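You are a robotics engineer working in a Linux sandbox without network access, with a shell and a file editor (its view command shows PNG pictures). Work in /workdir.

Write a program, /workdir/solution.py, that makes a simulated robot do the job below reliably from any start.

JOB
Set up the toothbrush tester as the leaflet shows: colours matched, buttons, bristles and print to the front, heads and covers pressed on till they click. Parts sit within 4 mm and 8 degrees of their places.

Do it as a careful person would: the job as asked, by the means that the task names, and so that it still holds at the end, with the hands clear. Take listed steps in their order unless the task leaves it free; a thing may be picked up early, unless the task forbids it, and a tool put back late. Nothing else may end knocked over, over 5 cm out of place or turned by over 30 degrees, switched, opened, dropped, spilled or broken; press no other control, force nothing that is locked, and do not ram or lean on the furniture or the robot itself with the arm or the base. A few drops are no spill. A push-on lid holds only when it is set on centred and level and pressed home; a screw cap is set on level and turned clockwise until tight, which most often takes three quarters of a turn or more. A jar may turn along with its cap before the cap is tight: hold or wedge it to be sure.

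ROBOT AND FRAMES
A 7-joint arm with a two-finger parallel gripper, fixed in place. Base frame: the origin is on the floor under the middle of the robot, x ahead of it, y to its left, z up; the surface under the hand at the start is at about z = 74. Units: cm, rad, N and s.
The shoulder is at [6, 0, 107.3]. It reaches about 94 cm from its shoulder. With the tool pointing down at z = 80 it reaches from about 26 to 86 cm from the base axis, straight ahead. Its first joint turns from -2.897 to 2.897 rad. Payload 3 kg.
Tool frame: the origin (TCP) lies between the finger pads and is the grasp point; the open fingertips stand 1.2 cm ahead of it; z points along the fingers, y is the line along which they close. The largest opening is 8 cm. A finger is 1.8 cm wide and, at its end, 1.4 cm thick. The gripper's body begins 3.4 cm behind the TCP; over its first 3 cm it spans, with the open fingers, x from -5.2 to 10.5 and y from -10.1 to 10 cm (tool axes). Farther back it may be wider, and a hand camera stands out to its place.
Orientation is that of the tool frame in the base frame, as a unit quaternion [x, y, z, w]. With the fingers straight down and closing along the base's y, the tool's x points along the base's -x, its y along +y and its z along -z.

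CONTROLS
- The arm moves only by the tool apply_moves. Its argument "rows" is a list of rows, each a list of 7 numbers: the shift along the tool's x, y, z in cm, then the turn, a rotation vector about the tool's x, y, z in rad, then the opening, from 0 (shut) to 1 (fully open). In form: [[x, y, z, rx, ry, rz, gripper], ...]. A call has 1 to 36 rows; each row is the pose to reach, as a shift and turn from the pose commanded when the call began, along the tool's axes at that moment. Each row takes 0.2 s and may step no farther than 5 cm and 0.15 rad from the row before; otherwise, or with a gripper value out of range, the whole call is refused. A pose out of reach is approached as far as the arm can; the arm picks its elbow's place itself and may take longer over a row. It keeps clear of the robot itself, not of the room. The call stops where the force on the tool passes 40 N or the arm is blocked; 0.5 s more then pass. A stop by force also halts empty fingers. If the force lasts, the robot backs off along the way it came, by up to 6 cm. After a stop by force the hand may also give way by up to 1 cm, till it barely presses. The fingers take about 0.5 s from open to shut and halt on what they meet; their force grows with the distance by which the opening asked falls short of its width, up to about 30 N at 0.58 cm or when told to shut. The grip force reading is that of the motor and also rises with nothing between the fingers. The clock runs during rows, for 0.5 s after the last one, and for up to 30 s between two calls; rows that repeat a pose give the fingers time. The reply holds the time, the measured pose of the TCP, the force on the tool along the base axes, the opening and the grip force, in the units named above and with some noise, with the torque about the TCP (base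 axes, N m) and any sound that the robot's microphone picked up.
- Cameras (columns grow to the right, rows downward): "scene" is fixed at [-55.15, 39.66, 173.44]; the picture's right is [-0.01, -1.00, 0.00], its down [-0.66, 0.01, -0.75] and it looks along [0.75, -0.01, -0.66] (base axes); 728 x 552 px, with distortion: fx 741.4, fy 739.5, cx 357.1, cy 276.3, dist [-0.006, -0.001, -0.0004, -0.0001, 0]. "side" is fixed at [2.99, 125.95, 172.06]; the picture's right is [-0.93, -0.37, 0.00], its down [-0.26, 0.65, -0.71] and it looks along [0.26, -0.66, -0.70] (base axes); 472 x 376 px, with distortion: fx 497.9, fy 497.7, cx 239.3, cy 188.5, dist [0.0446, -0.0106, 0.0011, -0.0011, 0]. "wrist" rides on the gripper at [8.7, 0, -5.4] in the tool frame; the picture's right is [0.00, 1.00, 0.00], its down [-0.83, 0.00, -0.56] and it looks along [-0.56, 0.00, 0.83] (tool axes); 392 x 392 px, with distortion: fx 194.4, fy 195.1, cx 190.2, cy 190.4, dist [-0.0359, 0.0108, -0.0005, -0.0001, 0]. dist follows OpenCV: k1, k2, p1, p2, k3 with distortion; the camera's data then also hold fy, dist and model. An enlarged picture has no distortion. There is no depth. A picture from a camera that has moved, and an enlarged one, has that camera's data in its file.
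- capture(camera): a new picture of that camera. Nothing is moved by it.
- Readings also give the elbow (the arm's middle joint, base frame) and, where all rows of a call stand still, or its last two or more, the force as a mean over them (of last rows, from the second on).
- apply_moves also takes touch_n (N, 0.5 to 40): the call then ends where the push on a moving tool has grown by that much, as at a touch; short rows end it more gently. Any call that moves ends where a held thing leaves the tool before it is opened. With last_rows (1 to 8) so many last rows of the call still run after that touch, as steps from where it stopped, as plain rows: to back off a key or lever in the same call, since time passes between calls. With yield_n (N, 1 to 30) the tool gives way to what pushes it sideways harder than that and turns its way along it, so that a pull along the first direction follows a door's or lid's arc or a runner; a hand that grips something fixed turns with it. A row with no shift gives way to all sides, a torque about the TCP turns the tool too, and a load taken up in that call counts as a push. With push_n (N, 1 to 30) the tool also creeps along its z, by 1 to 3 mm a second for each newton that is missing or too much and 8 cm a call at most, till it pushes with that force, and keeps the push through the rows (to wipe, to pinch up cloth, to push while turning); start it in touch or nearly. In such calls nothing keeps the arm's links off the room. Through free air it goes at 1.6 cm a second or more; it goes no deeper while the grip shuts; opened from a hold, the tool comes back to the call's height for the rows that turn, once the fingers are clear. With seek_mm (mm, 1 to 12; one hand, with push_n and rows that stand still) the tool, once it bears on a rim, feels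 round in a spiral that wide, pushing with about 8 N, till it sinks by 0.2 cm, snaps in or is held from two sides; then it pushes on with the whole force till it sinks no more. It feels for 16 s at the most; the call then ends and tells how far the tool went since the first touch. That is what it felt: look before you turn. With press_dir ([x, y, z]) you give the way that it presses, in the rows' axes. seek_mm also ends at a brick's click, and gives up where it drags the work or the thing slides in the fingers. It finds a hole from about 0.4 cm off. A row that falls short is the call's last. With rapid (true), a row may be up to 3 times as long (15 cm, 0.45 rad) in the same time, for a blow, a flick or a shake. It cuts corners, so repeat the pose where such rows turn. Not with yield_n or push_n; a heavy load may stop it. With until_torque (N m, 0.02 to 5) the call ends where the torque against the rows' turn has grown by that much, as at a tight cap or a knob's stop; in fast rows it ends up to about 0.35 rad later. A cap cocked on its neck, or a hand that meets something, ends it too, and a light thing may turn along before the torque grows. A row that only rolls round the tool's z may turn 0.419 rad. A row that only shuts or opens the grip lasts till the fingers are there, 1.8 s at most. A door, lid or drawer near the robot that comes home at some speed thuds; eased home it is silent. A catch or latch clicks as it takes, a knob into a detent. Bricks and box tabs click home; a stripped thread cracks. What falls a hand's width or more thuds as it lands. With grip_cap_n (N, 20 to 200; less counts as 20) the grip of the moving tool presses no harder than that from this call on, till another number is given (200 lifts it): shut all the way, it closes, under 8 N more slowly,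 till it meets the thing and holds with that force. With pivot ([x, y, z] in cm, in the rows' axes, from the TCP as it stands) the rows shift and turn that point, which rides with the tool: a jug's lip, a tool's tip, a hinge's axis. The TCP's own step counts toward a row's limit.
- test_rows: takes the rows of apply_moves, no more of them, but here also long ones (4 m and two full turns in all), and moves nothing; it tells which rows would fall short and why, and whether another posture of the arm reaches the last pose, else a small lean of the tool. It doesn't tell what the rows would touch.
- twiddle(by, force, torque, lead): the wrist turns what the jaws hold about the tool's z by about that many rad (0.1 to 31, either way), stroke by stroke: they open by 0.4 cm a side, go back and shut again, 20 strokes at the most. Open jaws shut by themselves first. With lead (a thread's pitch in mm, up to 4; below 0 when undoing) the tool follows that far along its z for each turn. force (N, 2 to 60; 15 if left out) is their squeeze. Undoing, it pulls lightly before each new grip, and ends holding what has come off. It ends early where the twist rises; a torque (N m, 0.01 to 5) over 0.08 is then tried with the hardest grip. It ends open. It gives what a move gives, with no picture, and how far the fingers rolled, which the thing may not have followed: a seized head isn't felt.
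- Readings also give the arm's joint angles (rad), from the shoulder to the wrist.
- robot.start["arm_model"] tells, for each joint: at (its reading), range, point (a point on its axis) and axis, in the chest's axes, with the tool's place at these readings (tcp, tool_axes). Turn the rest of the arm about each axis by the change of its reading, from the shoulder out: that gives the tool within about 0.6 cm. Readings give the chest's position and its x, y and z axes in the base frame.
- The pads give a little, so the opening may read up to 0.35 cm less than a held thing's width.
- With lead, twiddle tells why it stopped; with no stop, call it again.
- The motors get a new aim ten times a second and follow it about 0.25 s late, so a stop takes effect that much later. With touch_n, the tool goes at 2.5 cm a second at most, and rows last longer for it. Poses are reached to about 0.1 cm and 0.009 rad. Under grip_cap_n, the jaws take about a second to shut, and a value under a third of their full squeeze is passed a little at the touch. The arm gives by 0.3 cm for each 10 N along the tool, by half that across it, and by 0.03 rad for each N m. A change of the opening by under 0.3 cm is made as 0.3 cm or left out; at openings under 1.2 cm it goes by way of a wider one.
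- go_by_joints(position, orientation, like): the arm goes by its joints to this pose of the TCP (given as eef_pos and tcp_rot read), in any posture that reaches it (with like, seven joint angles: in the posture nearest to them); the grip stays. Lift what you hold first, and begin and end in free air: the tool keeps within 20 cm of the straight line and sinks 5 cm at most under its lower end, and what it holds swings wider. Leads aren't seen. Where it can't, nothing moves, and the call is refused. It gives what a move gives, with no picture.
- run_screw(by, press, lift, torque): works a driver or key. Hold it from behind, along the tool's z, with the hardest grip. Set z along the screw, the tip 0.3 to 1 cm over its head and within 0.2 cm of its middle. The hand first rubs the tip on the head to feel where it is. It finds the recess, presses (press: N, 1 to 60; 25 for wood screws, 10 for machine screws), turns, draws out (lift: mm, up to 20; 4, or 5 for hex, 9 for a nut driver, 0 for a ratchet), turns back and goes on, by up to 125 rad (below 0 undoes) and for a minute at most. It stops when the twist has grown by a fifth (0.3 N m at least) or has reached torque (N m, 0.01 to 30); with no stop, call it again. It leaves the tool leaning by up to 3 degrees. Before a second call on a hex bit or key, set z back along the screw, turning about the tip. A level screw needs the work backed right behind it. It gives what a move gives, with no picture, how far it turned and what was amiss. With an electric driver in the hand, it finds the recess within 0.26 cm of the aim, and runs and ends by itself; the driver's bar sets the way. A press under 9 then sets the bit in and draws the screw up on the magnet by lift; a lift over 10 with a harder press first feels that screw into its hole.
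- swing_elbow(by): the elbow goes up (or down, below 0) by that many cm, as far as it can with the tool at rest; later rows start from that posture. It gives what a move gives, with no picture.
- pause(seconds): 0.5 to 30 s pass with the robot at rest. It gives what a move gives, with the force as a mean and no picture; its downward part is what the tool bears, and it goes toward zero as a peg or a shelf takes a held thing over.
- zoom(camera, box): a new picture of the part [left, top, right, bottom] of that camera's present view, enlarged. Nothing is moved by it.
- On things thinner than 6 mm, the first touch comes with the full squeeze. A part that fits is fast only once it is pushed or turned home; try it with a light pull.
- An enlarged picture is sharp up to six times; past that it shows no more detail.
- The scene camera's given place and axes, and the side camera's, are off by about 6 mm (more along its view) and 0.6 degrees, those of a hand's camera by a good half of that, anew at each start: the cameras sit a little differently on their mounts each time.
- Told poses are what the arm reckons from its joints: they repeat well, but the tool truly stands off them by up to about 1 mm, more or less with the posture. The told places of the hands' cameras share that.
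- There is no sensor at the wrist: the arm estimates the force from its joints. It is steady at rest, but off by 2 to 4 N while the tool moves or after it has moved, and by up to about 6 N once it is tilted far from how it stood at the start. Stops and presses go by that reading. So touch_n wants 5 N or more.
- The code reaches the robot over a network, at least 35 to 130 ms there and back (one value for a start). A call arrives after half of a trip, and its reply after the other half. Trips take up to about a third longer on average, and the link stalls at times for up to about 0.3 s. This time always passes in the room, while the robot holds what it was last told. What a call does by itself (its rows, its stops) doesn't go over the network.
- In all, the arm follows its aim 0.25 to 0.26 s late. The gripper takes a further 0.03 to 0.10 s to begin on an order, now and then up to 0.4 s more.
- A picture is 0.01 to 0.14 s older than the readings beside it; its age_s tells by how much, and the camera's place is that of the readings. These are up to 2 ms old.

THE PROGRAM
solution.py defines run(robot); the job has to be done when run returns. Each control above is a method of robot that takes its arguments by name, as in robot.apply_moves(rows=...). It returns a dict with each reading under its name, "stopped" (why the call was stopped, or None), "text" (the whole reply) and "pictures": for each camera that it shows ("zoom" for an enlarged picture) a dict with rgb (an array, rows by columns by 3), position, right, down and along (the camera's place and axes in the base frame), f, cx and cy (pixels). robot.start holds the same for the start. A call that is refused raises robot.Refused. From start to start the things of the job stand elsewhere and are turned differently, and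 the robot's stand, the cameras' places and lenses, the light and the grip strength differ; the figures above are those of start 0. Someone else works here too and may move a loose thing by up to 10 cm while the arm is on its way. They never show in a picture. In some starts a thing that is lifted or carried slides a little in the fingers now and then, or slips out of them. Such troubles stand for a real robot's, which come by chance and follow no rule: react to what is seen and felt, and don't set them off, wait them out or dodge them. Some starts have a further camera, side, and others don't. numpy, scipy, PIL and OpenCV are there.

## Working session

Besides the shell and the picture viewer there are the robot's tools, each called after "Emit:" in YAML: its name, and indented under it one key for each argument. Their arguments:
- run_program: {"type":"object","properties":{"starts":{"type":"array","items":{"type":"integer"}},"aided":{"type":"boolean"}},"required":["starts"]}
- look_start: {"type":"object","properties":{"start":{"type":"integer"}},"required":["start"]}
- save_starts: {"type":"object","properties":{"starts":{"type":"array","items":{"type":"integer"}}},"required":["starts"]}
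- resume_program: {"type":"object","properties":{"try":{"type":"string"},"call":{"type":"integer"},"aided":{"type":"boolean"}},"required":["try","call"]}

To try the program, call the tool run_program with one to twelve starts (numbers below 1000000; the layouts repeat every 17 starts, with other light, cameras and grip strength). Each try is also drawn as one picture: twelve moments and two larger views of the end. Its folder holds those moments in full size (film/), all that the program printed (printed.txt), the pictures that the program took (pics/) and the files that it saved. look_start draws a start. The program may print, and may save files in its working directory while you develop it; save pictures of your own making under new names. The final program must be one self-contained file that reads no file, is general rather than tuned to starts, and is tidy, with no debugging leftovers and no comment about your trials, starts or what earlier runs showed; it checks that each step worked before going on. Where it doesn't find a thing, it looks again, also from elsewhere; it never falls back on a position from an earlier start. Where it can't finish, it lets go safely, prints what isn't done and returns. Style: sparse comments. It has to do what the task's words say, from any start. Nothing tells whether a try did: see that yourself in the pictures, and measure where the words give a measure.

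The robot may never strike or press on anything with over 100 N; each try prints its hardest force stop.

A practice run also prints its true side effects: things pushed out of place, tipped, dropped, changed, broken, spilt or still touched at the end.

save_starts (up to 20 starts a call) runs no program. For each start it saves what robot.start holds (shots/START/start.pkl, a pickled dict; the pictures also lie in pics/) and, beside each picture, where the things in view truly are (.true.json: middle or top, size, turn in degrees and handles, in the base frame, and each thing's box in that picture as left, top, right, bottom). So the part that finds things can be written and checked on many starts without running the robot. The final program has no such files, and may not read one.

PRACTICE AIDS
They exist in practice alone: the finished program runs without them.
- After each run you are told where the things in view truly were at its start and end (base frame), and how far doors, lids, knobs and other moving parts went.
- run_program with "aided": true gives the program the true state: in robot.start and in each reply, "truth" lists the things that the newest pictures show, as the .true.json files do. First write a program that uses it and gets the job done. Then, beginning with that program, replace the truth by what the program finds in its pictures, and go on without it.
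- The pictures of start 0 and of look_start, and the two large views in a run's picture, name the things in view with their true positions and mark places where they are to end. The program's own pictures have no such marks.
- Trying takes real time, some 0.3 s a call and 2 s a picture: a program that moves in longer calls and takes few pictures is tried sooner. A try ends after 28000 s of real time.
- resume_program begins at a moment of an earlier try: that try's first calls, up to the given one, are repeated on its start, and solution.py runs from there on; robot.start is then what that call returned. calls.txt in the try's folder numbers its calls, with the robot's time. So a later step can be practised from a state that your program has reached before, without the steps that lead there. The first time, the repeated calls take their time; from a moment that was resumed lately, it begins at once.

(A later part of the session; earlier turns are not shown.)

View /workdir/v/a.png

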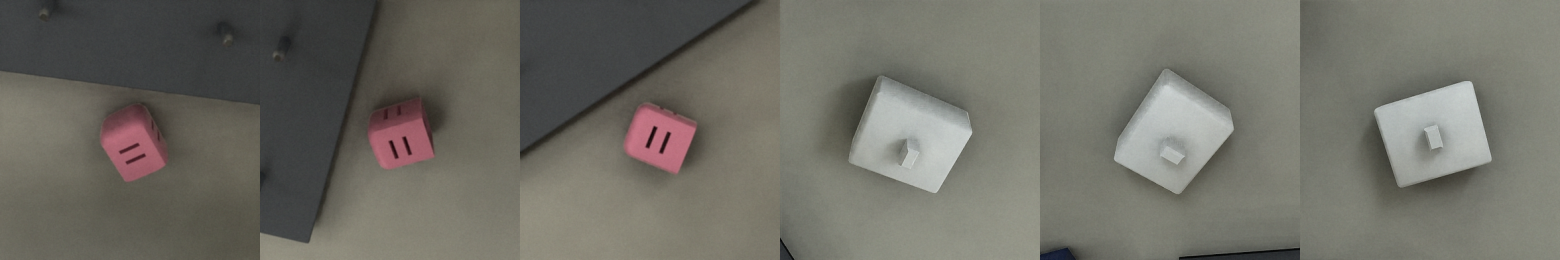

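```bash
cd /workdir; ls; wc -l src/*.py dev.py; cat src/1_geo.py src/2_shapes.py
```

```text
cal0.py
cal1.py
cal2.py
col.py
dev.py
exp.py
expc.py
ld.py
lg.sh
lib0.py
m0.npy
meas.py
meas2.py
mk.sh
mont.py
pics
ref.py
runs
sf.py
shots
showlog.py
solution.py
src
src_old1
start0
t.py
t2.py
tc.py
th.py
ts.py
v
x1.py
x2.py
x3.py
  111 src/1_geo.py
  110 src/2_shapes.py
  195 src/3_see.py
  247 src/4_find.py
  115 src/5_arm.py
   65 src/6_eye.py
  188 src/7_plan.py
  430 src/8_job.py
   79 dev.py
 1540 total
"""Sets up the toothbrush tester as its leaflet shows: cradles, handles, heads, covers, back card.

Lengths are in cm and poses are 4x4 matrices. A thing's origin is the middle of its foot, with z up and its
front towards -y.
"""
from dataclasses import dataclass

import cv2
import numpy as np
from scipy import ndimage, optimize
from scipy.spatial import ConvexHull
from scipy.spatial.transform import Rotation

X, Y, Z = np.eye(3)
TABLE = 74.0
COLOURS = ("teal", "pink", "black")


class Trouble(Exception):
    """A step did not work."""


# ---------------------------------------------------------------- geometry

def pose(p=(0, 0, 0), R=None):
    T = np.eye(4)
    T[:3, 3] = p
    if R is not None:
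        T[:3, :3] = R
    return T


def turn(w):
    return cv2.Rodrigues(np.asarray(w, float))[0]


def rotvec(R):
    return Rotation.from_matrix(R[:3, :3]).as_rotvec()


def standing(x, y, z, yaw):
    return pose((x, y, z), turn(yaw * Z))


def shifted(T, d):
    return pose(T[:3, 3] + d, T[:3, :3])


def inverse(T):
    return pose(-T[:3, :3].T @ T[:3, 3], T[:3, :3].T)


def apply(T, points):
    return np.asarray(points, float) @ T[:3, :3].T + T[:3, 3]


def yaw_of(T):
    return np.arctan2(T[1, 0], T[0, 0])


def wrap(a, period=2 * np.pi):
    return (a + period / 2) % period - period / 2


def norm(v):
    return np.linalg.norm(v, axis=-1)


def unit(v):
    return v / norm(v)


def angle(a, b):
    return np.arccos(np.clip(unit(a) @ unit(b), -1, 1))


def down(yaw, tilt=0.0):
    """Tool axes with the camera's side towards yaw; a positive tilt swings the fingers towards that side."""
    return turn(yaw * Z) @ np.diag([1.0, -1, -1]) @ turn(tilt * Y)


def split_twist(R):
    """Splits tool axes into a swing away from straight down and a yaw."""
    axis = np.cross(-Z, R[:3, 2])
    swing = axis / max(norm(axis), 1e-9) * angle(-Z, R[:3, 2])
    return swing, yaw_of(turn(-swing) @ R[:3, :3])


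def box(xs, ys, zs):
    return np.array([[x, y, z] for x in xs for y in ys for z in zs], float)


def slab(a, b, z0, z1):
    return box((-a, a), (-b, b), (z0, z1))


def rounded(a, b, r, z, n=5):
    t = np.linspace(0, np.pi / 2, n)
    quarter = np.c_[a - r + r * np.cos(t), b - r + r * np.sin(t), np.full(n, z)]
    return np.vstack([quarter * (i, j, 1) for i in (-1, 1) for j in (-1, 1)])


def lathe(*rings):
    t = np.linspace(0, 2 * np.pi, 32, endpoint=False)
    return np.vstack([np.c_[r * np.cos(t), r * np.sin(t), np.full(len(t), z)] for z, r in rings])


def disc(z, *rings):
    """Rings (y, radius) about a level axis that runs from front to back at height z."""
    return lathe(*rings)[:, [0, 2, 1]] + z * Z


# ---------------------------------------------------------------- the things

@dataclass
class Shape:
    solids: list            # convex pieces as (vertices, ink); ink None is the thing's own colour
    marks: tuple = ()       # flat marks as (vertices, ink, outward normal)

    def __post_init__(self):
        self.vertices = np.vstack([v for v, _ in self.solids])
        self.skin = np.vstack([skin(v) for v, _ in self.solids])
        self.planes = [np.unique(ConvexHull(v).equations.round(4), axis=0) for v, _ in self.solids]


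def skin(vertices, step=0.9):
    """Points all over the surface of a convex piece."""
    points = []
    for a, b, c in vertices[ConvexHull(vertices).simplices]:
        n = int(max(norm(a - b), norm(b - c), norm(c - a)) / step) + 1
        i, j = np.triu_indices(n + 1)
        points.append(a + np.outer(j / n, b - a) + np.outer(i / n, c - b))
    points = np.vstack(points)
    points = points[np.argsort(-norm(points - vertices.mean(0)))]
    return points[np.unique(np.round(points / (0.6 * step)), axis=0, return_index=True)[1]]


POCKETS = (-7.8, 0.0, 7.8)
ROUND = ("handle", "head")
SHAPES = {
    "plinth": Shape([(slab(12.49, 5.98, 0.3, 3), None)],
                    [(slab(10.05, 0.17, 2.93, 2.93) + (0, 4.6, 0), "black", Z)]
                    + [(slab(2.08, 2.48, 2.96, 2.96) + (u, -1.2, 0), "black", Z) for u in POCKETS]
                    + [(rounded(2.64, 0.76, 0.7, -6)[:, [0, 2, 1]] + (u, 0, 1.64), "white", -Y) for u in POCKETS]),
    "cradle": Shape([(np.vstack([rounded(2.0 - cut, 2.4 - cut, 0.22 - cut, z) for cut, z in
                                 ((0.1, 0), (0, 0.17), (0, 2.02), (0.09, 2.13), (0.2, 2.2))]), None),
                     (np.vstack([slab(0.5, 0.3, 2.2, 3.1), slab(0.4, 0.2, 3.1, 3.2)]), None)]),
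    "handle": Shape([(lathe((0, 1.3), (0.2, 1.35), (6.7, 1.35), (12.4, 1.145), (13.0, 0.79)), None),
                     (lathe((13.0, 0.19), (14.66, 0.19), (14.8, 0.1)), "steel")],
                    [(disc(9.5, (-1.26, 0.52)), "white", -Y)]
                    + [(disc(z, (-1.37, 0.135)), "white", -Y) for z in (5.78, 6.58, 7.38)]),
    "head": Shape([(lathe((0, 0.72), (1.14, 0.72), (1.99, 0.66), (3.59, 0.4)), None),
                   (lathe((3.59, 0.4), (5.9, 0.28)), None),
                   (disc(6.3, (0.3, 0.61), (-0.3, 0.61)), None),
                   (disc(6.3, (-0.3, 0.56), (-0.89, 0.56)), "bristle")],
                  [(disc(6.3, (-0.91, 0.31)), "sky", -Y)]),
    "cover": Shape([(np.vstack([rounded(half, half, r, z) for half, r, z in
                                ((0.95, 0.46, 0), (0.95, 0.46, 1.75), (0.86, 0.39, 1.95), (0.65, 0.28, 2.1))]), None)],
                   [(box((-0.4, 0.4), (-0.95,), (z - 0.075, z + 0.075)) @ side.T, "black", side @ -Y)
                    for side in (turn(k * np.pi / 2 * Z) for k in range(4)) for z in (0.8, 1.3)]),
    "card": Shape([(slab(10, 0.15, 0, 14), None)]),
    "handle holder": Shape([(slab(9.5, 3, 0, 3.4), None)]),
    "head holder": Shape([(slab(8.5, 2.5, 0, 1.2), None)]),
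    "poster holder": Shape([(slab(11.25, 3, 0, 2.6), None)]),
    "leaflet": Shape([(np.array([[x, y, z] for x in (-21, 21) for y, z in ((0, 0), (0.4, 0), (14.1, 26.5), (14.5, 26.3))]),
                       None)]),
}


def finger_pieces(opening):
    """The fingers' outline in the tool frame."""
    h = opening / 2
    pad = box((-0.95, 0.95), (h - 0.05, h + 1.45), (-1.1, 1.25))
    shank = np.vstack([box((-1.0, 1.0), (h + 0.5, h + 1.6), (-0.2,)), box((-1.3, 1.3), (h + 0.6, h + 2.9), (-3.6,))])
    return [piece * (1, side, 1) for piece in (pad, shank) for side in (-1, 1)]


@dataclass(eq=False)
class Thing:
    kind: str
    ink: str
    T: np.ndarray = None
    base: "Thing" = None    # what it belongs on
    seat: tuple = None      # its place there
    done: bool = False
    fallen: bool = False    # it may lie any way up
    refuted: tuple = ()     # places where a close look did not find it
    shunned: tuple = ()     # grasps that came to nothing
    shape: Shape = None

    def __post_init__(self):
        self.shape = self.shape or SHAPES[self.kind]

    @property
    def name(self):
        return f"{self.ink} {self.kind}" if self.ink in COLOURS else self.kind

    def points(self, T=None):
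        return apply(self.T if T is None else T, self.shape.vertices)

    def middle(self, T=None):
        points = self.points(T)
        return (points.min(0) + points.max(0)) / 2

    def resting(self, R):
        """The pose with these axes in which the thing touches the table at the origin."""
        return pose((0, 0, TABLE - (self.shape.vertices @ R[2]).min()), R)

    def pieces(self):
        return [apply(self.T, vertices) for vertices, _ in self.shape.solids]

    def hides(self, eye, points):
        """Which of the points lie behind this thing, seen from the eye."""
        eye, points = apply(inverse(self.T), eye), apply(inverse(self.T), points)
        hidden = np.zeros(len(points), bool)
        for planes in self.shape.planes:
            start, end = planes[:, :3] @ eye + planes[:, 3] - 0.12, points @ planes[:, :3].T + planes[:, 3] - 0.12
            t = start / np.where(abs(start - end) < 1e-9, 1e-9, start - end)
            enter, leave = np.where(start > 0, t, 0).max(1), np.where((start <= 0) & (end > 0), t, 1).min(1)
            hidden |= (enter < leave) & ~((start > 0) & (end > 0)).any(1)
        return hidden
```

```bash
cd /workdir; cat src/3_see.py
```

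```text
# ---------------------------------------------------------------- pictures

CAMERA = pose((8.67, 0, -5.34), turn(-0.5971 * Y) @ turn(np.pi / 2 * Z))
INKS = {
    "teal": (-1, 0.8, 0.2), "pink": (1, -1, 0), "blue": (-0.5, -0.5, 1), "sky": (-1, 0, 1),
    "black": (-0.33, -0.33, -0.33), "grey": (-0.33, -0.33, -0.33), "white": (0.4, 0.4, 0.2),
}


class View:
    """A picture, with its camera's pose and what of the hand is in the way."""

    def __init__(self, picture, camera, blinds=()):
        self.rgb = np.asarray(picture["rgb"])[..., :3].astype(np.float32)
        self.smooth = cv2.GaussianBlur(self.rgb, (0, 0), 0.9)
        self.f, self.centre = picture["f"], np.array([picture["cx"], picture["cy"]])
        self.camera = camera
        self.size = np.array(self.rgb.shape[1::-1])
        self.blind = self.draw(blinds, grow=2 + int(self.f / 150))

    def project(self, points):
        q = (points - self.camera[:3, 3]) @ self.camera[:3, :3]
        return self.centre + self.f * q[..., :2] / np.maximum(q[..., 2:], 0.3)

    def on_level(self, pixels, z):
        pixels = np.asarray(pixels, float)
        rays = np.concatenate([(pixels - self.centre) / self.f, np.ones_like(pixels[..., :1])], -1) @ self.camera[:3, :3].T
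        return self.camera[:3, 3] + rays * (z - self.camera[2, 3]) / np.minimum(rays[..., 2:], -1e-3)

    def draw(self, pieces, grow=0):
        mask = np.zeros(self.rgb.shape[:2], np.uint8)
        for piece in pieces:
            corners = np.clip(self.project(piece), -1e4, 1e4) * 16
            cv2.fillConvexPoly(mask, cv2.convexHull(corners.astype(np.int32)), 1, shift=4)
        if grow:
            mask = cv2.dilate(mask, cv2.getStructuringElement(cv2.MORPH_ELLIPSE, (2 * grow + 1,) * 2))
        return mask > 0

    def sample(self, pixels, image=None):
        pixels = np.asarray(pixels, np.float32).reshape(-1, *np.shape(pixels)[-2:])
        return cv2.remap(self.smooth if image is None else image, pixels, None, cv2.INTER_CUBIC,
                         borderMode=cv2.BORDER_REPLICATE)

    def shows(self, pixels, border=3):
        inside = ((pixels >= border) & (pixels < self.size - border)).all(-1)
        col, row = np.clip(pixels, 0, self.size - 1).astype(int).T
        return inside & ~self.blind[row, col]

    def scale(self, point):
        return self.f / ((point - self.camera[:3, 3]) @ self.camera[:3, 2])


def rim(view, vertices, T, step):
    """Points along the outline of a convex piece, their outward normals in the picture, and that outline."""
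    pixels = view.project(apply(T, vertices))
    a = cv2.convexHull(pixels.astype(np.float32), returnPoints=False)[:, 0]
    b = np.roll(a, -1)
    run = pixels[b] - pixels[a]
    length = np.maximum(norm(run), 1e-6)
    normals = np.c_[run[:, 1], -run[:, 0]] / length[:, None]
    normals *= np.sign(((pixels[a] - pixels[a].mean(0)) * normals).sum())
    ends = np.cumsum(length)
    n = int(np.clip(ends[-1] / step, 8, 400))
    along = (np.arange(n) + 0.5) * ends[-1] / n
    k = np.searchsorted(ends, along)
    t = 1 - ((ends[k] - along) / length[k])[:, None]
    return vertices[a[k]] * (1 - t) + vertices[b[k]] * t, normals[k], (pixels[a], normals)


def outline(view, thing, T, others=(), step=5):
    """The edges of a thing that the view should show, as (points in the thing's frame, normals, ink)."""
    rims = [rim(view, vertices, T, step) for vertices, _ in thing.shape.solids]
    edges = []
    for i, ((points, normals, _), (_, ink)) in enumerate(zip(rims, thing.shape.solids)):
        pixels = view.project(apply(T, points))
        keep = view.shows(pixels)
        for j, (_, _, (corners, sides)) in enumerate(rims):
            if j != i:
                keep &= ((pixels + 1.5 * normals) @ sides.T - (corners * sides).sum(1)).max(1) > 0.5
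        edges.append((points[keep], normals[keep], ink or thing.ink))
    for vertices, ink, normal in thing.shape.marks:
        if angle(T[:3, :3] @ normal, view.camera[:3, 3] - apply(T, vertices.mean(0))) < 1.25:
            points, normals, _ = rim(view, vertices, T, step * 0.6)
            keep = view.shows(view.project(apply(T, points)))
            edges.append((points[keep], normals[keep], ink))
    for other in others:
        seen = [~other.hides(view.camera[:3, 3], apply(T, points)) for points, _, _ in edges]
        edges = [(points[keep], normals[keep], ink) for (points, normals, ink), keep in zip(edges, seen)]
    return [edge for edge in edges if len(edge[0])]


def in_front(view, thing, T, others):
    """Those of the other things that may hide some of this one."""
    pixels = view.project(thing.points(T))
    low, high = pixels.min(0) - 15, pixels.max(0) + 15
    spans = [(other, view.project(other.points())) for other in others if other is not thing]
    return [other for other, span in spans if (span.max(0) > low).all() and (span.min(0) < high).all()]


def find_edges(view, pixels, normals, ink, reach):
    """Searches along each normal for the edge of a patch of that ink; gives its offset and how clear it is."""
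    offsets = np.arange(-np.ceil(reach) - 3, np.ceil(reach) + 3.1, 0.5)
    spots = pixels[:, None] + normals[:, None] * offsets[:, None]
    side = 1.3 * normals[:, None, ::-1] * (1, -1)
    profile = (view.sample(spots) + view.sample(spots + side) + view.sample(spots - side)) / 3
    slope = np.gradient(profile, axis=1) * 2
    steep = norm(slope) / np.sqrt(3)
    fall = np.maximum(-slope @ np.array(INKS.get(ink, (0, 0, 0))), 0.35 * steep)
    level = profile.mean(2) + 15
    score = np.sqrt(fall / level) * np.exp(-0.5 * (offsets / (0.8 * reach + 0.5)) ** 2)
    score[:, :6] = score[:, -6:] = 0
    rows = np.arange(len(pixels))[:, None]
    near = score.argmax(1)[:, None].clip(4, len(offsets) - 5) + np.arange(-3, 4)
    best = near[rows, steep[rows, near].argmax(1)[:, None]]
    a, b, c = (steep[rows, best + k][:, 0] for k in (-1, 0, 1))
    offset = offsets[best[:, 0]] + 0.5 * np.clip(0.5 * (a - c) / np.minimum(a - 2 * b + c, -1e-6), -1, 1)
    clear = np.clip((fall / level)[rows, near].max(1) / 0.012 - 0.5, 0, 1) * (b >= np.maximum(a, c))
    return offset, clear


def matches(view, thing, T, reach, others=()):
    """Pairs the thing's outline with edges in the picture: points, normals, found pixels and weights."""
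    found = []
    for points, normals, ink in outline(view, thing, T, others):
        pixels = view.project(apply(T, points))
        offset, clear = find_edges(view, pixels, normals, ink, reach)
        found.append((points, normals, pixels + normals * offset[:, None], clear))
    if not found:
        return np.zeros((0, 3)), np.zeros((0, 2)), np.zeros((0, 2)), np.zeros(0)
    return tuple(np.concatenate(part) for part in zip(*found))


@dataclass
class Fit:
    T: np.ndarray
    met: int        # points of the outline that lie on an edge in the pictures
    missed: int

    @property
    def share(self):
        return self.met / max(self.met + self.missed, 25)


def fit(views, thing, T, slack, reach, others=(), frame=None):
    """Fits the thing's outline to the views, from pose T. slack is how far it may be off along and about the
    axes of frame (by default the room's axes at its middle), and reach how far its edges may be."""
    frame = pose(thing.middle(T)) if frame is None else frame
    local = inverse(frame) @ T
    scales = [max(view.scale(thing.middle(T)), 0) for view in views]
    prior = 1 / np.append(np.maximum(slack, 1e-5), 0.2 + 0.01 * min(scales)) ** 2
    screens = [in_front(view, thing, T, others) for view in views]
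    x = np.zeros(7)
    for share in (1, 1, 0.6, 0.35, 0.2, 0.1, 0, 0):
        spans = [np.clip(share * reach * scale, 2 + 0.03 * scale, 70) for scale in scales]
        pairs = [matches(view, thing, T, span, screen) for view, span, screen in zip(views, spans, screens)]
        for _ in range(4):
            H, g, met = np.diag(prior), -prior * x, []
            for view, span, scale, (points, normals, found, clear) in zip(views, spans, scales, pairs):
                world = apply(T, points)
                pixels = view.project(world)
                miss = ((found - pixels) * normals).sum(1) - x[6]
                depth = (world - view.camera[:3, 3]) @ view.camera[:3, 2]
                pull = np.c_[view.f * normals, -((pixels - view.centre) * normals).sum(1)] / depth[:, None]
                pull = pull @ view.camera[:3, :3].T @ frame[:3, :3]
                J = np.c_[pull, np.cross(apply(inverse(frame), world) - x[:3], pull), np.ones(len(miss))]
                weight = 0.25 * clear / (1 + (miss / (0.35 * span)) ** 2) ** 2 / max(1, 0.2 * span) ** 2
                H += J.T @ (J * weight[:, None])
                g += J.T @ (miss * weight)
                met.append((clear > 0.3) & (abs(miss) < 1.0 + 0.012 * scale))
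            x += np.linalg.solve(H, g)
            T = frame @ pose(x[:3], turn(x[3:6])) @ local
    met = np.concatenate(met)
    return Fit(T, int(met.sum()), int((~met).sum()))


def fit_held(view, part, tool, grip, opening, others, far=False):
    """Fits a part between the fingers; it counts as having slid only if that agrees clearly better."""
    fingers = Thing("fingers", "grey", tool, shape=Shape([(piece, None) for piece in finger_pieces(opening)]))
    settings = dict(others=[*others, fingers], frame=tool)
    spin = 0.03 if part.kind in ROUND else 0.005
    still = fit([view], part, tool @ grip, (0.04, 0.04, 0.04, 0.005, 0.005, spin), 0.1, **settings)
    slides = [(0, 0)]
    if far:
        slides = [(swing, drop) for swing in np.linspace(-0.6, 0.6, 7) for drop in np.arange(-0.7, 3.6, 0.7)]
    elif still.share < 0.85:
        slides = [(swing, drop) for swing in (0, -0.2, 0.2) for drop in (0, 0.5, 1.0)]
    starts = [shifted(tool @ pose(R=turn(swing * Y)) @ grip, -drop * Z) for swing, drop in slides]
    slid = best_fit([view], part, starts, (0.4, 0.05, 0.4, 0.01, 0.1, 3 * spin), 0.4, **settings)
    return slid if slid.share > still.share + 0.05 else still


def best_fit(views, thing, starts, *settings, **options):
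    fits = [fit(views, thing, T, *settings, **options) for T in starts]
    return max(fits, key=lambda found: found.met - found.missed)
```

```bash
cd /workdir; cat src/4_find.py
```

```text
# ---------------------------------------------------------------- finding things

# Bounds of brightness, log(red / green) and log(blue / green), all relative to the table.
TONES = {
    "teal": ((0.15, 1.4), (-9, -0.45), (-0.1, 0.32)),
    "pink": ((0.35, 2.0), (0.22, 9), (0.05, 0.4)),
    "blue": ((0.15, 1.0), (-9, 0.0), (0.36, 9)),
    "sky": ((0.6, 2.0), (-0.7, -0.09), (0.08, 0.45)),
    "white": ((1.2, 9), (-0.11, 0.09), (-0.07, 0.16)),
    "black": ((-9, 0.43), (-0.3, 0.2), (-0.03, 0.3)),
    "grey": ((0.15, 0.7), (-0.22, 0.12), (0.04, 0.28)),
    "table": ((0.62, 1.35), (-0.12, 0.12), (-0.1, 0.11)),
}


def ink_map(view, ink, local=False):
    """How well each pixel agrees with an ink, from 0 to 1."""
    colour = view.smooth / np.median(view.smooth[~view.blind], 0)
    log, bright = np.log(colour + 0.03), colour.mean(2)
    if local:
        around = cv2.medianBlur(np.clip(bright[::4, ::4] * 100, 0, 255).astype(np.uint8), 15)
        bright = bright / np.clip(cv2.resize(around, view.size) / 100, 0.92, 1.25)
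    tones = bright, log[..., 0] - log[..., 1], log[..., 2] - log[..., 1]
    return np.prod([np.clip(np.minimum(tone - low, high - tone) / soft + 0.5, 0, 1)
                    for tone, (low, high), soft in zip(tones, TONES[ink], (0.16, 0.1, 0.08))], 0)


def probes(thing, rest):
    """Points that show the thing's ink from above, and points just round it, for a thing at that pose."""
    if thing.kind in ("leaflet", "card"):
        half, low, high, lean = (21, 1, 26.5, 0.53) if thing.kind == "leaflet" else (10, 5, 14, 0)
        board = rest @ pose(R=np.c_[X, Y, Z + lean * Y])
        across, up = np.linspace(1 - half, half - 1, 8), np.linspace(low, high - 1, 5)
        around = box((-half - 2, half + 2), (0,), up), box(across[::2], (0,), (-2, high + 2))
        return apply(board, box(across, (0,), up)), apply(board, np.vstack(around))
    body = thing.shape.solids[0][0] if thing.kind == "cradle" else np.vstack([v for v, ink in thing.shape.solids if not ink])
    middle, half = (body.max(0) + body.min(0)) / 2, np.ptp(body, axis=0) / 2
    counts = np.clip(half + 0.25, 1, 6).astype(int)
    steps = [np.linspace(-1, 1, n) * max(0.55 * h, h - 0.9) * (n > 1) for h, n in zip(half, counts)]
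    inner, body = apply(rest, box(*steps) + middle), apply(rest, body)
    top = body[:, 2].max()
    inner[:, 2] += (top - inner[:, 2]) * (0.6 if top < TABLE + 4 else 0.15)
    corners = cv2.boxPoints(cv2.minAreaRect(body[:, :2].astype(np.float32)))
    outer = []
    for a, b in zip(corners, np.roll(corners, 1, 0)):
        away = unit((a + b) / 2 - corners.mean(0)) * (0.8 + 0.3 * min(top - TABLE, 3))
        outer += [(*(a + t * (b - a) + away), inner[:, 2].mean()) for t in (0.15, 0.5, 0.85)]
    return inner, np.array(outer)


def patch(centre, radius, step):
    span = np.arange(-radius, radius + 0.01, step)
    return box(centre[0] + span, centre[1] + span, (0,))


def search(views, thing, rests, spots, others):
    """Tries the thing at all spots, resting in each of the given ways; gives the best pose and its score."""
    known = [(other, piece) for other in others for piece in other.pieces()]
    alike = [piece for other, piece in known if other.kind == "leaflet" or other.ink == thing.ink
             or (thing.ink == "black" and other.ink == "grey" and other.kind != thing.kind + " holder")]
    inks, rings = [], []
    for view in views:
        ink = ring = np.where(view.draw(alike, grow=3), 0.15, ink_map(view, thing.ink, thing.kind == "cradle"))
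        if thing.kind in ("cradle", "cover"):
            ring = np.maximum(ink, (1 - ink_map(view, "table")) * ~view.draw([piece for _, piece in known], grow=3))
        inks.append(np.dstack([ink * ~view.blind, ~view.blind]).astype(np.float32))
        rings.append(np.dstack([ring * ~view.blind, ~view.blind]).astype(np.float32))

    def inked(places, points, images):
        total = 0
        for view, image in zip(views, images):
            pixels = view.project(places[:, None] + points).astype(np.float32)
            total += np.vstack([cv2.remap(image, part, None, cv2.INTER_LINEAR).mean(1)
                                for part in np.array_split(pixels, len(pixels) // 30000 + 1)])
        return total[:, 0] / (total[:, 1] + 0.2 * (min(len(views), 5) - total[:, 1]).clip(0))

    level = probes(thing, rests[0])[0].mean(0) * Z
    spots = spots[inked(spots, level[None], [cv2.dilate(image, np.ones((13, 13))) for image in inks]) > 0.3]
    for refuted in thing.refuted:
        spots = spots[norm(spots[:, :2] - refuted[:2]) > 1.5]
    best = None, 0.0
    for rest in rests if len(spots) else ():
        inner, outer = probes(thing, rest)
        places = spots - inner.mean(0) * (1, 1, 0)
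        score = inked(places, inner, inks) - inked(places, outer, rings)
        if score.max() > best[1]:
            ties = places[(score > score.max() - 0.03) & (norm(places - places[score.argmax()]) < 3)]
            best = shifted(rest, ties.mean(0)), score.max()
    return best


# ---------------------------------------------------------------- what stands where

STORED = {"handle": 0.6, "head": 1.2, "card": 0.4}      # height of a part's foot in its holder
SOCKETS = {"handle": (-6.2, 0, 6.2), "head": (-5.5, 0, 5.5), "card": (0,)}
FLAT = (1.5, 1.5, 0, 0, 0, 0.2)
TIPS = {                                                # turns from upright in which a fallen part may rest
    "cradle": [0 * X, 1.57 * X, 1.57 * Y, 2.7 * X, 2.6 * Y],
    "handle": [tip * X for tip in (0, 1.57, 1.3, 1.85, 0.9)],
    "head": [tip * X for tip in (0, 1.57, 1.3, 1.85)],
    "cover": [0 * X, 1.57 * X, np.pi * X],
    "card": [tip * X for tip in (0, 1.57, -1.57, 1.3, -1.3, 0.6, -0.6)],
}


def likenesses(thing, T):
    """The turns of a thing about its own axis that look much alike."""
    count, period = {"cradle": (2, np.pi), "cover": (2, np.pi / 2), "handle": (8, 2 * np.pi),
                     "head": (8, 2 * np.pi)}.get(thing.kind, (1, 0))
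    return [T @ standing(0, 0, 0, k * period / count) for k in range(count)]


class Table:
    """The things of the job, and where they were last seen."""

    def __init__(self):
        self.plinth, self.leaflet = Thing("plinth", "blue"), Thing("leaflet", "white")
        self.holders = {kind: Thing(name + " holder", "grey")
                        for kind, name in (("handle", "handle"), ("head", "head"), ("card", "poster"))}
        self.parts = [Thing("cradle", "white") for _ in POCKETS]
        self.parts += [Thing(kind, ink) for kind in ("handle", "head", "cover") for ink in COLOURS]
        self.parts.append(Thing("card", "sky"))
        self.views = []

    def known(self, *but):
        things = self.plinth, self.leaflet, *self.holders.values(), *self.parts
        return [thing for thing in things if thing.T is not None and thing not in but]

    def raised(self, spots):
        """The spots, lifted onto the plinth or a holder where they lie over one."""
        spots = spots.copy()
        for stand in self.known(self.leaflet, *self.parts):
            top = stand.shape.vertices.max(0)
            spots[(abs(apply(inverse(stand.T), spots))[:, :2] < top[:2]).all(1), 2] = top[2]
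        return spots

    def seek(self, views, thing, centre, radius):
        """Looks for an upright thing round a centre; notes its pose if it is there."""
        large = np.ptp(thing.shape.vertices[:, 0]) > 10
        count = 22 if large else 8 if thing.kind == "cradle" else 1
        yaws = np.arctan2(centre[1], centre[0]) - np.pi / 2 + wrap(np.arange(count) * np.pi / count, np.pi)
        rests = [standing(0, 0, TABLE + STORED.get(thing.kind, 0), yaw) for yaw in yaws]
        T, score = search(views, thing, rests, patch(centre, radius, 1.0 if large else 0.45), self.known(thing))
        thing.T = None
        if score > (0.6 if thing.kind == "cover" else 0.33):
            starts = [T] if thing.kind in ROUND else likenesses(thing, T)
            slack = FLAT[:5] + (0 if thing.kind in ROUND else 0.2,)
            found = best_fit(views, thing, starts, slack, 3 if large else 0.7, self.known())
            thing.T = found.T if found.share > 0.45 else None if large else T
        return thing.T is not None

    def seek_stored(self, views, part):
        """Looks for a part in the sockets of its holder."""
        holder = self.holders[part.kind]
        if holder.T is None:
            return False
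        sockets = apply(holder.T, box(SOCKETS[part.kind], (0,), (0,))) * (1, 1, 0)
        rest = pose((0, 0, TABLE + STORED[part.kind]), holder.T[:3, :3])
        T, score = search(views, part, [rest], np.vstack([patch(s, 0.3, 0.15) for s in sockets]), self.known(part))
        part.T = shifted(rest, sockets[norm(sockets - T[:3, 3]).argmin()]) if score > 0.2 else None
        return part.T is not None

    def guesses(self, views, part, spots):
        """For each way that a fallen part may rest, the pose that its colour suggests; the likeliest first."""
        found = []
        for tip in TIPS[part.kind]:
            rests = [part.resting(turn(yaw * Z) @ turn(tip)) for yaw in np.arange(24) * np.pi / 12]
            lifted = self.raised(spots)
            found.append(search(views, part, rests, np.vstack([spots, lifted[lifted[:, 2] > 0]]), self.known(part)))
        return [T for T, score in sorted(found, key=lambda guess: -guess[1]) if score > 0.3]

    def settle(self, views, part):
        """Measures the whole pose of a fallen part in close views; tells whether it is there."""
        starts, pivot = [], pose(part.shape.vertices.mean(0))
        for T in self.guesses(views, part, patch(part.middle(), 3, 0.3)):
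            if part.kind in ROUND:
                ends = [T] if T[2, 2] > 0.9 else [T, T @ pivot @ pose(R=turn(np.pi * Y)) @ inverse(pivot)]
                starts += [like for end in ends for like in likenesses(part, end)[::2]]
            else:
                middle = pose(part.middle(T))
                yaws = np.arange(8) * np.pi / 4 if part.kind != "card" else (0, np.pi)
                starts += [middle @ standing(0, 0, 0, yaw) @ inverse(middle) @ T for yaw in yaws]
        if not starts:
            return False
        reach = 0.6 + 0.06 * np.ptp(part.shape.vertices)
        found = best_fit(views, part, starts, (1, 1, 0.5, 0.1, 0.1, 0.3), reach, self.known())
        found = best_fit(views, part, likenesses(part, found.T), (0.5, 0.5, 0.5, 0.2, 0.2, 0.2), 0.4, self.known())
        if found.share > 0.55:
            part.T = found.T
        return found.share > 0.55

    def take_stock(self, views, held=None):
        """Finds the leaflet, the holders and the loose parts; gives the parts that it could not find."""
        self.views, centre = views, self.plinth.T[:3, 3]
        loose = [part for part in self.parts if not part.done and part is not held]
        for part in loose:
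            part.T = None
        self.follow(views, self.leaflet, centre, 60)
        for kind in ("card", "handle", "head", "cradle", "cover"):
            parts = sorted((part for part in loose if part.kind == kind and not part.fallen),
                           key=lambda part: part.ink != "pink")
            holder = self.holders.get(kind)
            if holder and parts and self.seek(views, parts[0], centre, 65):
                self.follow(views, holder, parts[0].T[:3, 3], 8)
            elif holder and holder.T is not None:
                self.follow(views, holder, holder.T[:3, 3], 14)
            for part in parts:
                if kind not in ROUND or not self.seek_stored(views, part):
                    self.seek(views, part, centre, 65)
        for part in loose:
            if part.fallen:
                part.T = next(iter(self.guesses(views, part, patch(centre, 65, 0.6))), None)
        return [part for part in loose if part.T is None]

    def follow(self, views, thing, centre, radius):
        """Looks for a large thing unless it is seen where it was. It keeps its pose if it is not found."""
        before = thing.T
        if before is None or fit(views, thing, before, (0.2, 0.2, 0, 0, 0, 0.01), 0.3, self.known()).share < 0.6:
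            if not self.seek(views, thing, centre, radius):
                thing.T = before

    def bare(self, points):
        """Whether the last wide pictures show the bare table at all these points."""
        seen = np.zeros(len(points))
        for view in self.views:
            pixels = view.project(points)
            seen = np.maximum(seen, view.sample(pixels, ink_map(view, "table"))[0] * view.shows(pixels))
        return seen > 0.6

    def read_labels(self, view):
        """Gives each part its place, by the colours of the labels on the plinth's front."""
        spots = [view.project(apply(self.plinth.T, box(u + np.linspace(-1.5, 1.5, 7), (-6,), (1.3, 1.5, 1.7))))
                 for u in POCKETS]
        labels = np.log([np.median(view.sample(pixels)[0], 0) + 3 for pixels in spots])
        redness = labels[:, 0] - labels[:, 1]
        teal, black, pink = np.argsort(redness)
        if min(redness[pink] - redness[black], redness[black] - redness[teal]) < 0.2:
            return False
        for k, pocket in enumerate((teal, pink, black)):
            cradle, handle, head, cover = self.parts[k:12:3]
            cradle.base, cradle.seat = self.plinth, (POCKETS[pocket], -1.2, 2.3)
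            handle.base, handle.seat = cradle, (0, 0, 2.2)
            head.base, head.seat = handle, (0, 0, 13.0)
            cover.base, cover.seat = head, (0, -0.3, 5.1)
        self.parts[-1].base, self.parts[-1].seat = self.plinth, (0, 4.6, 1.0)
        return True
```

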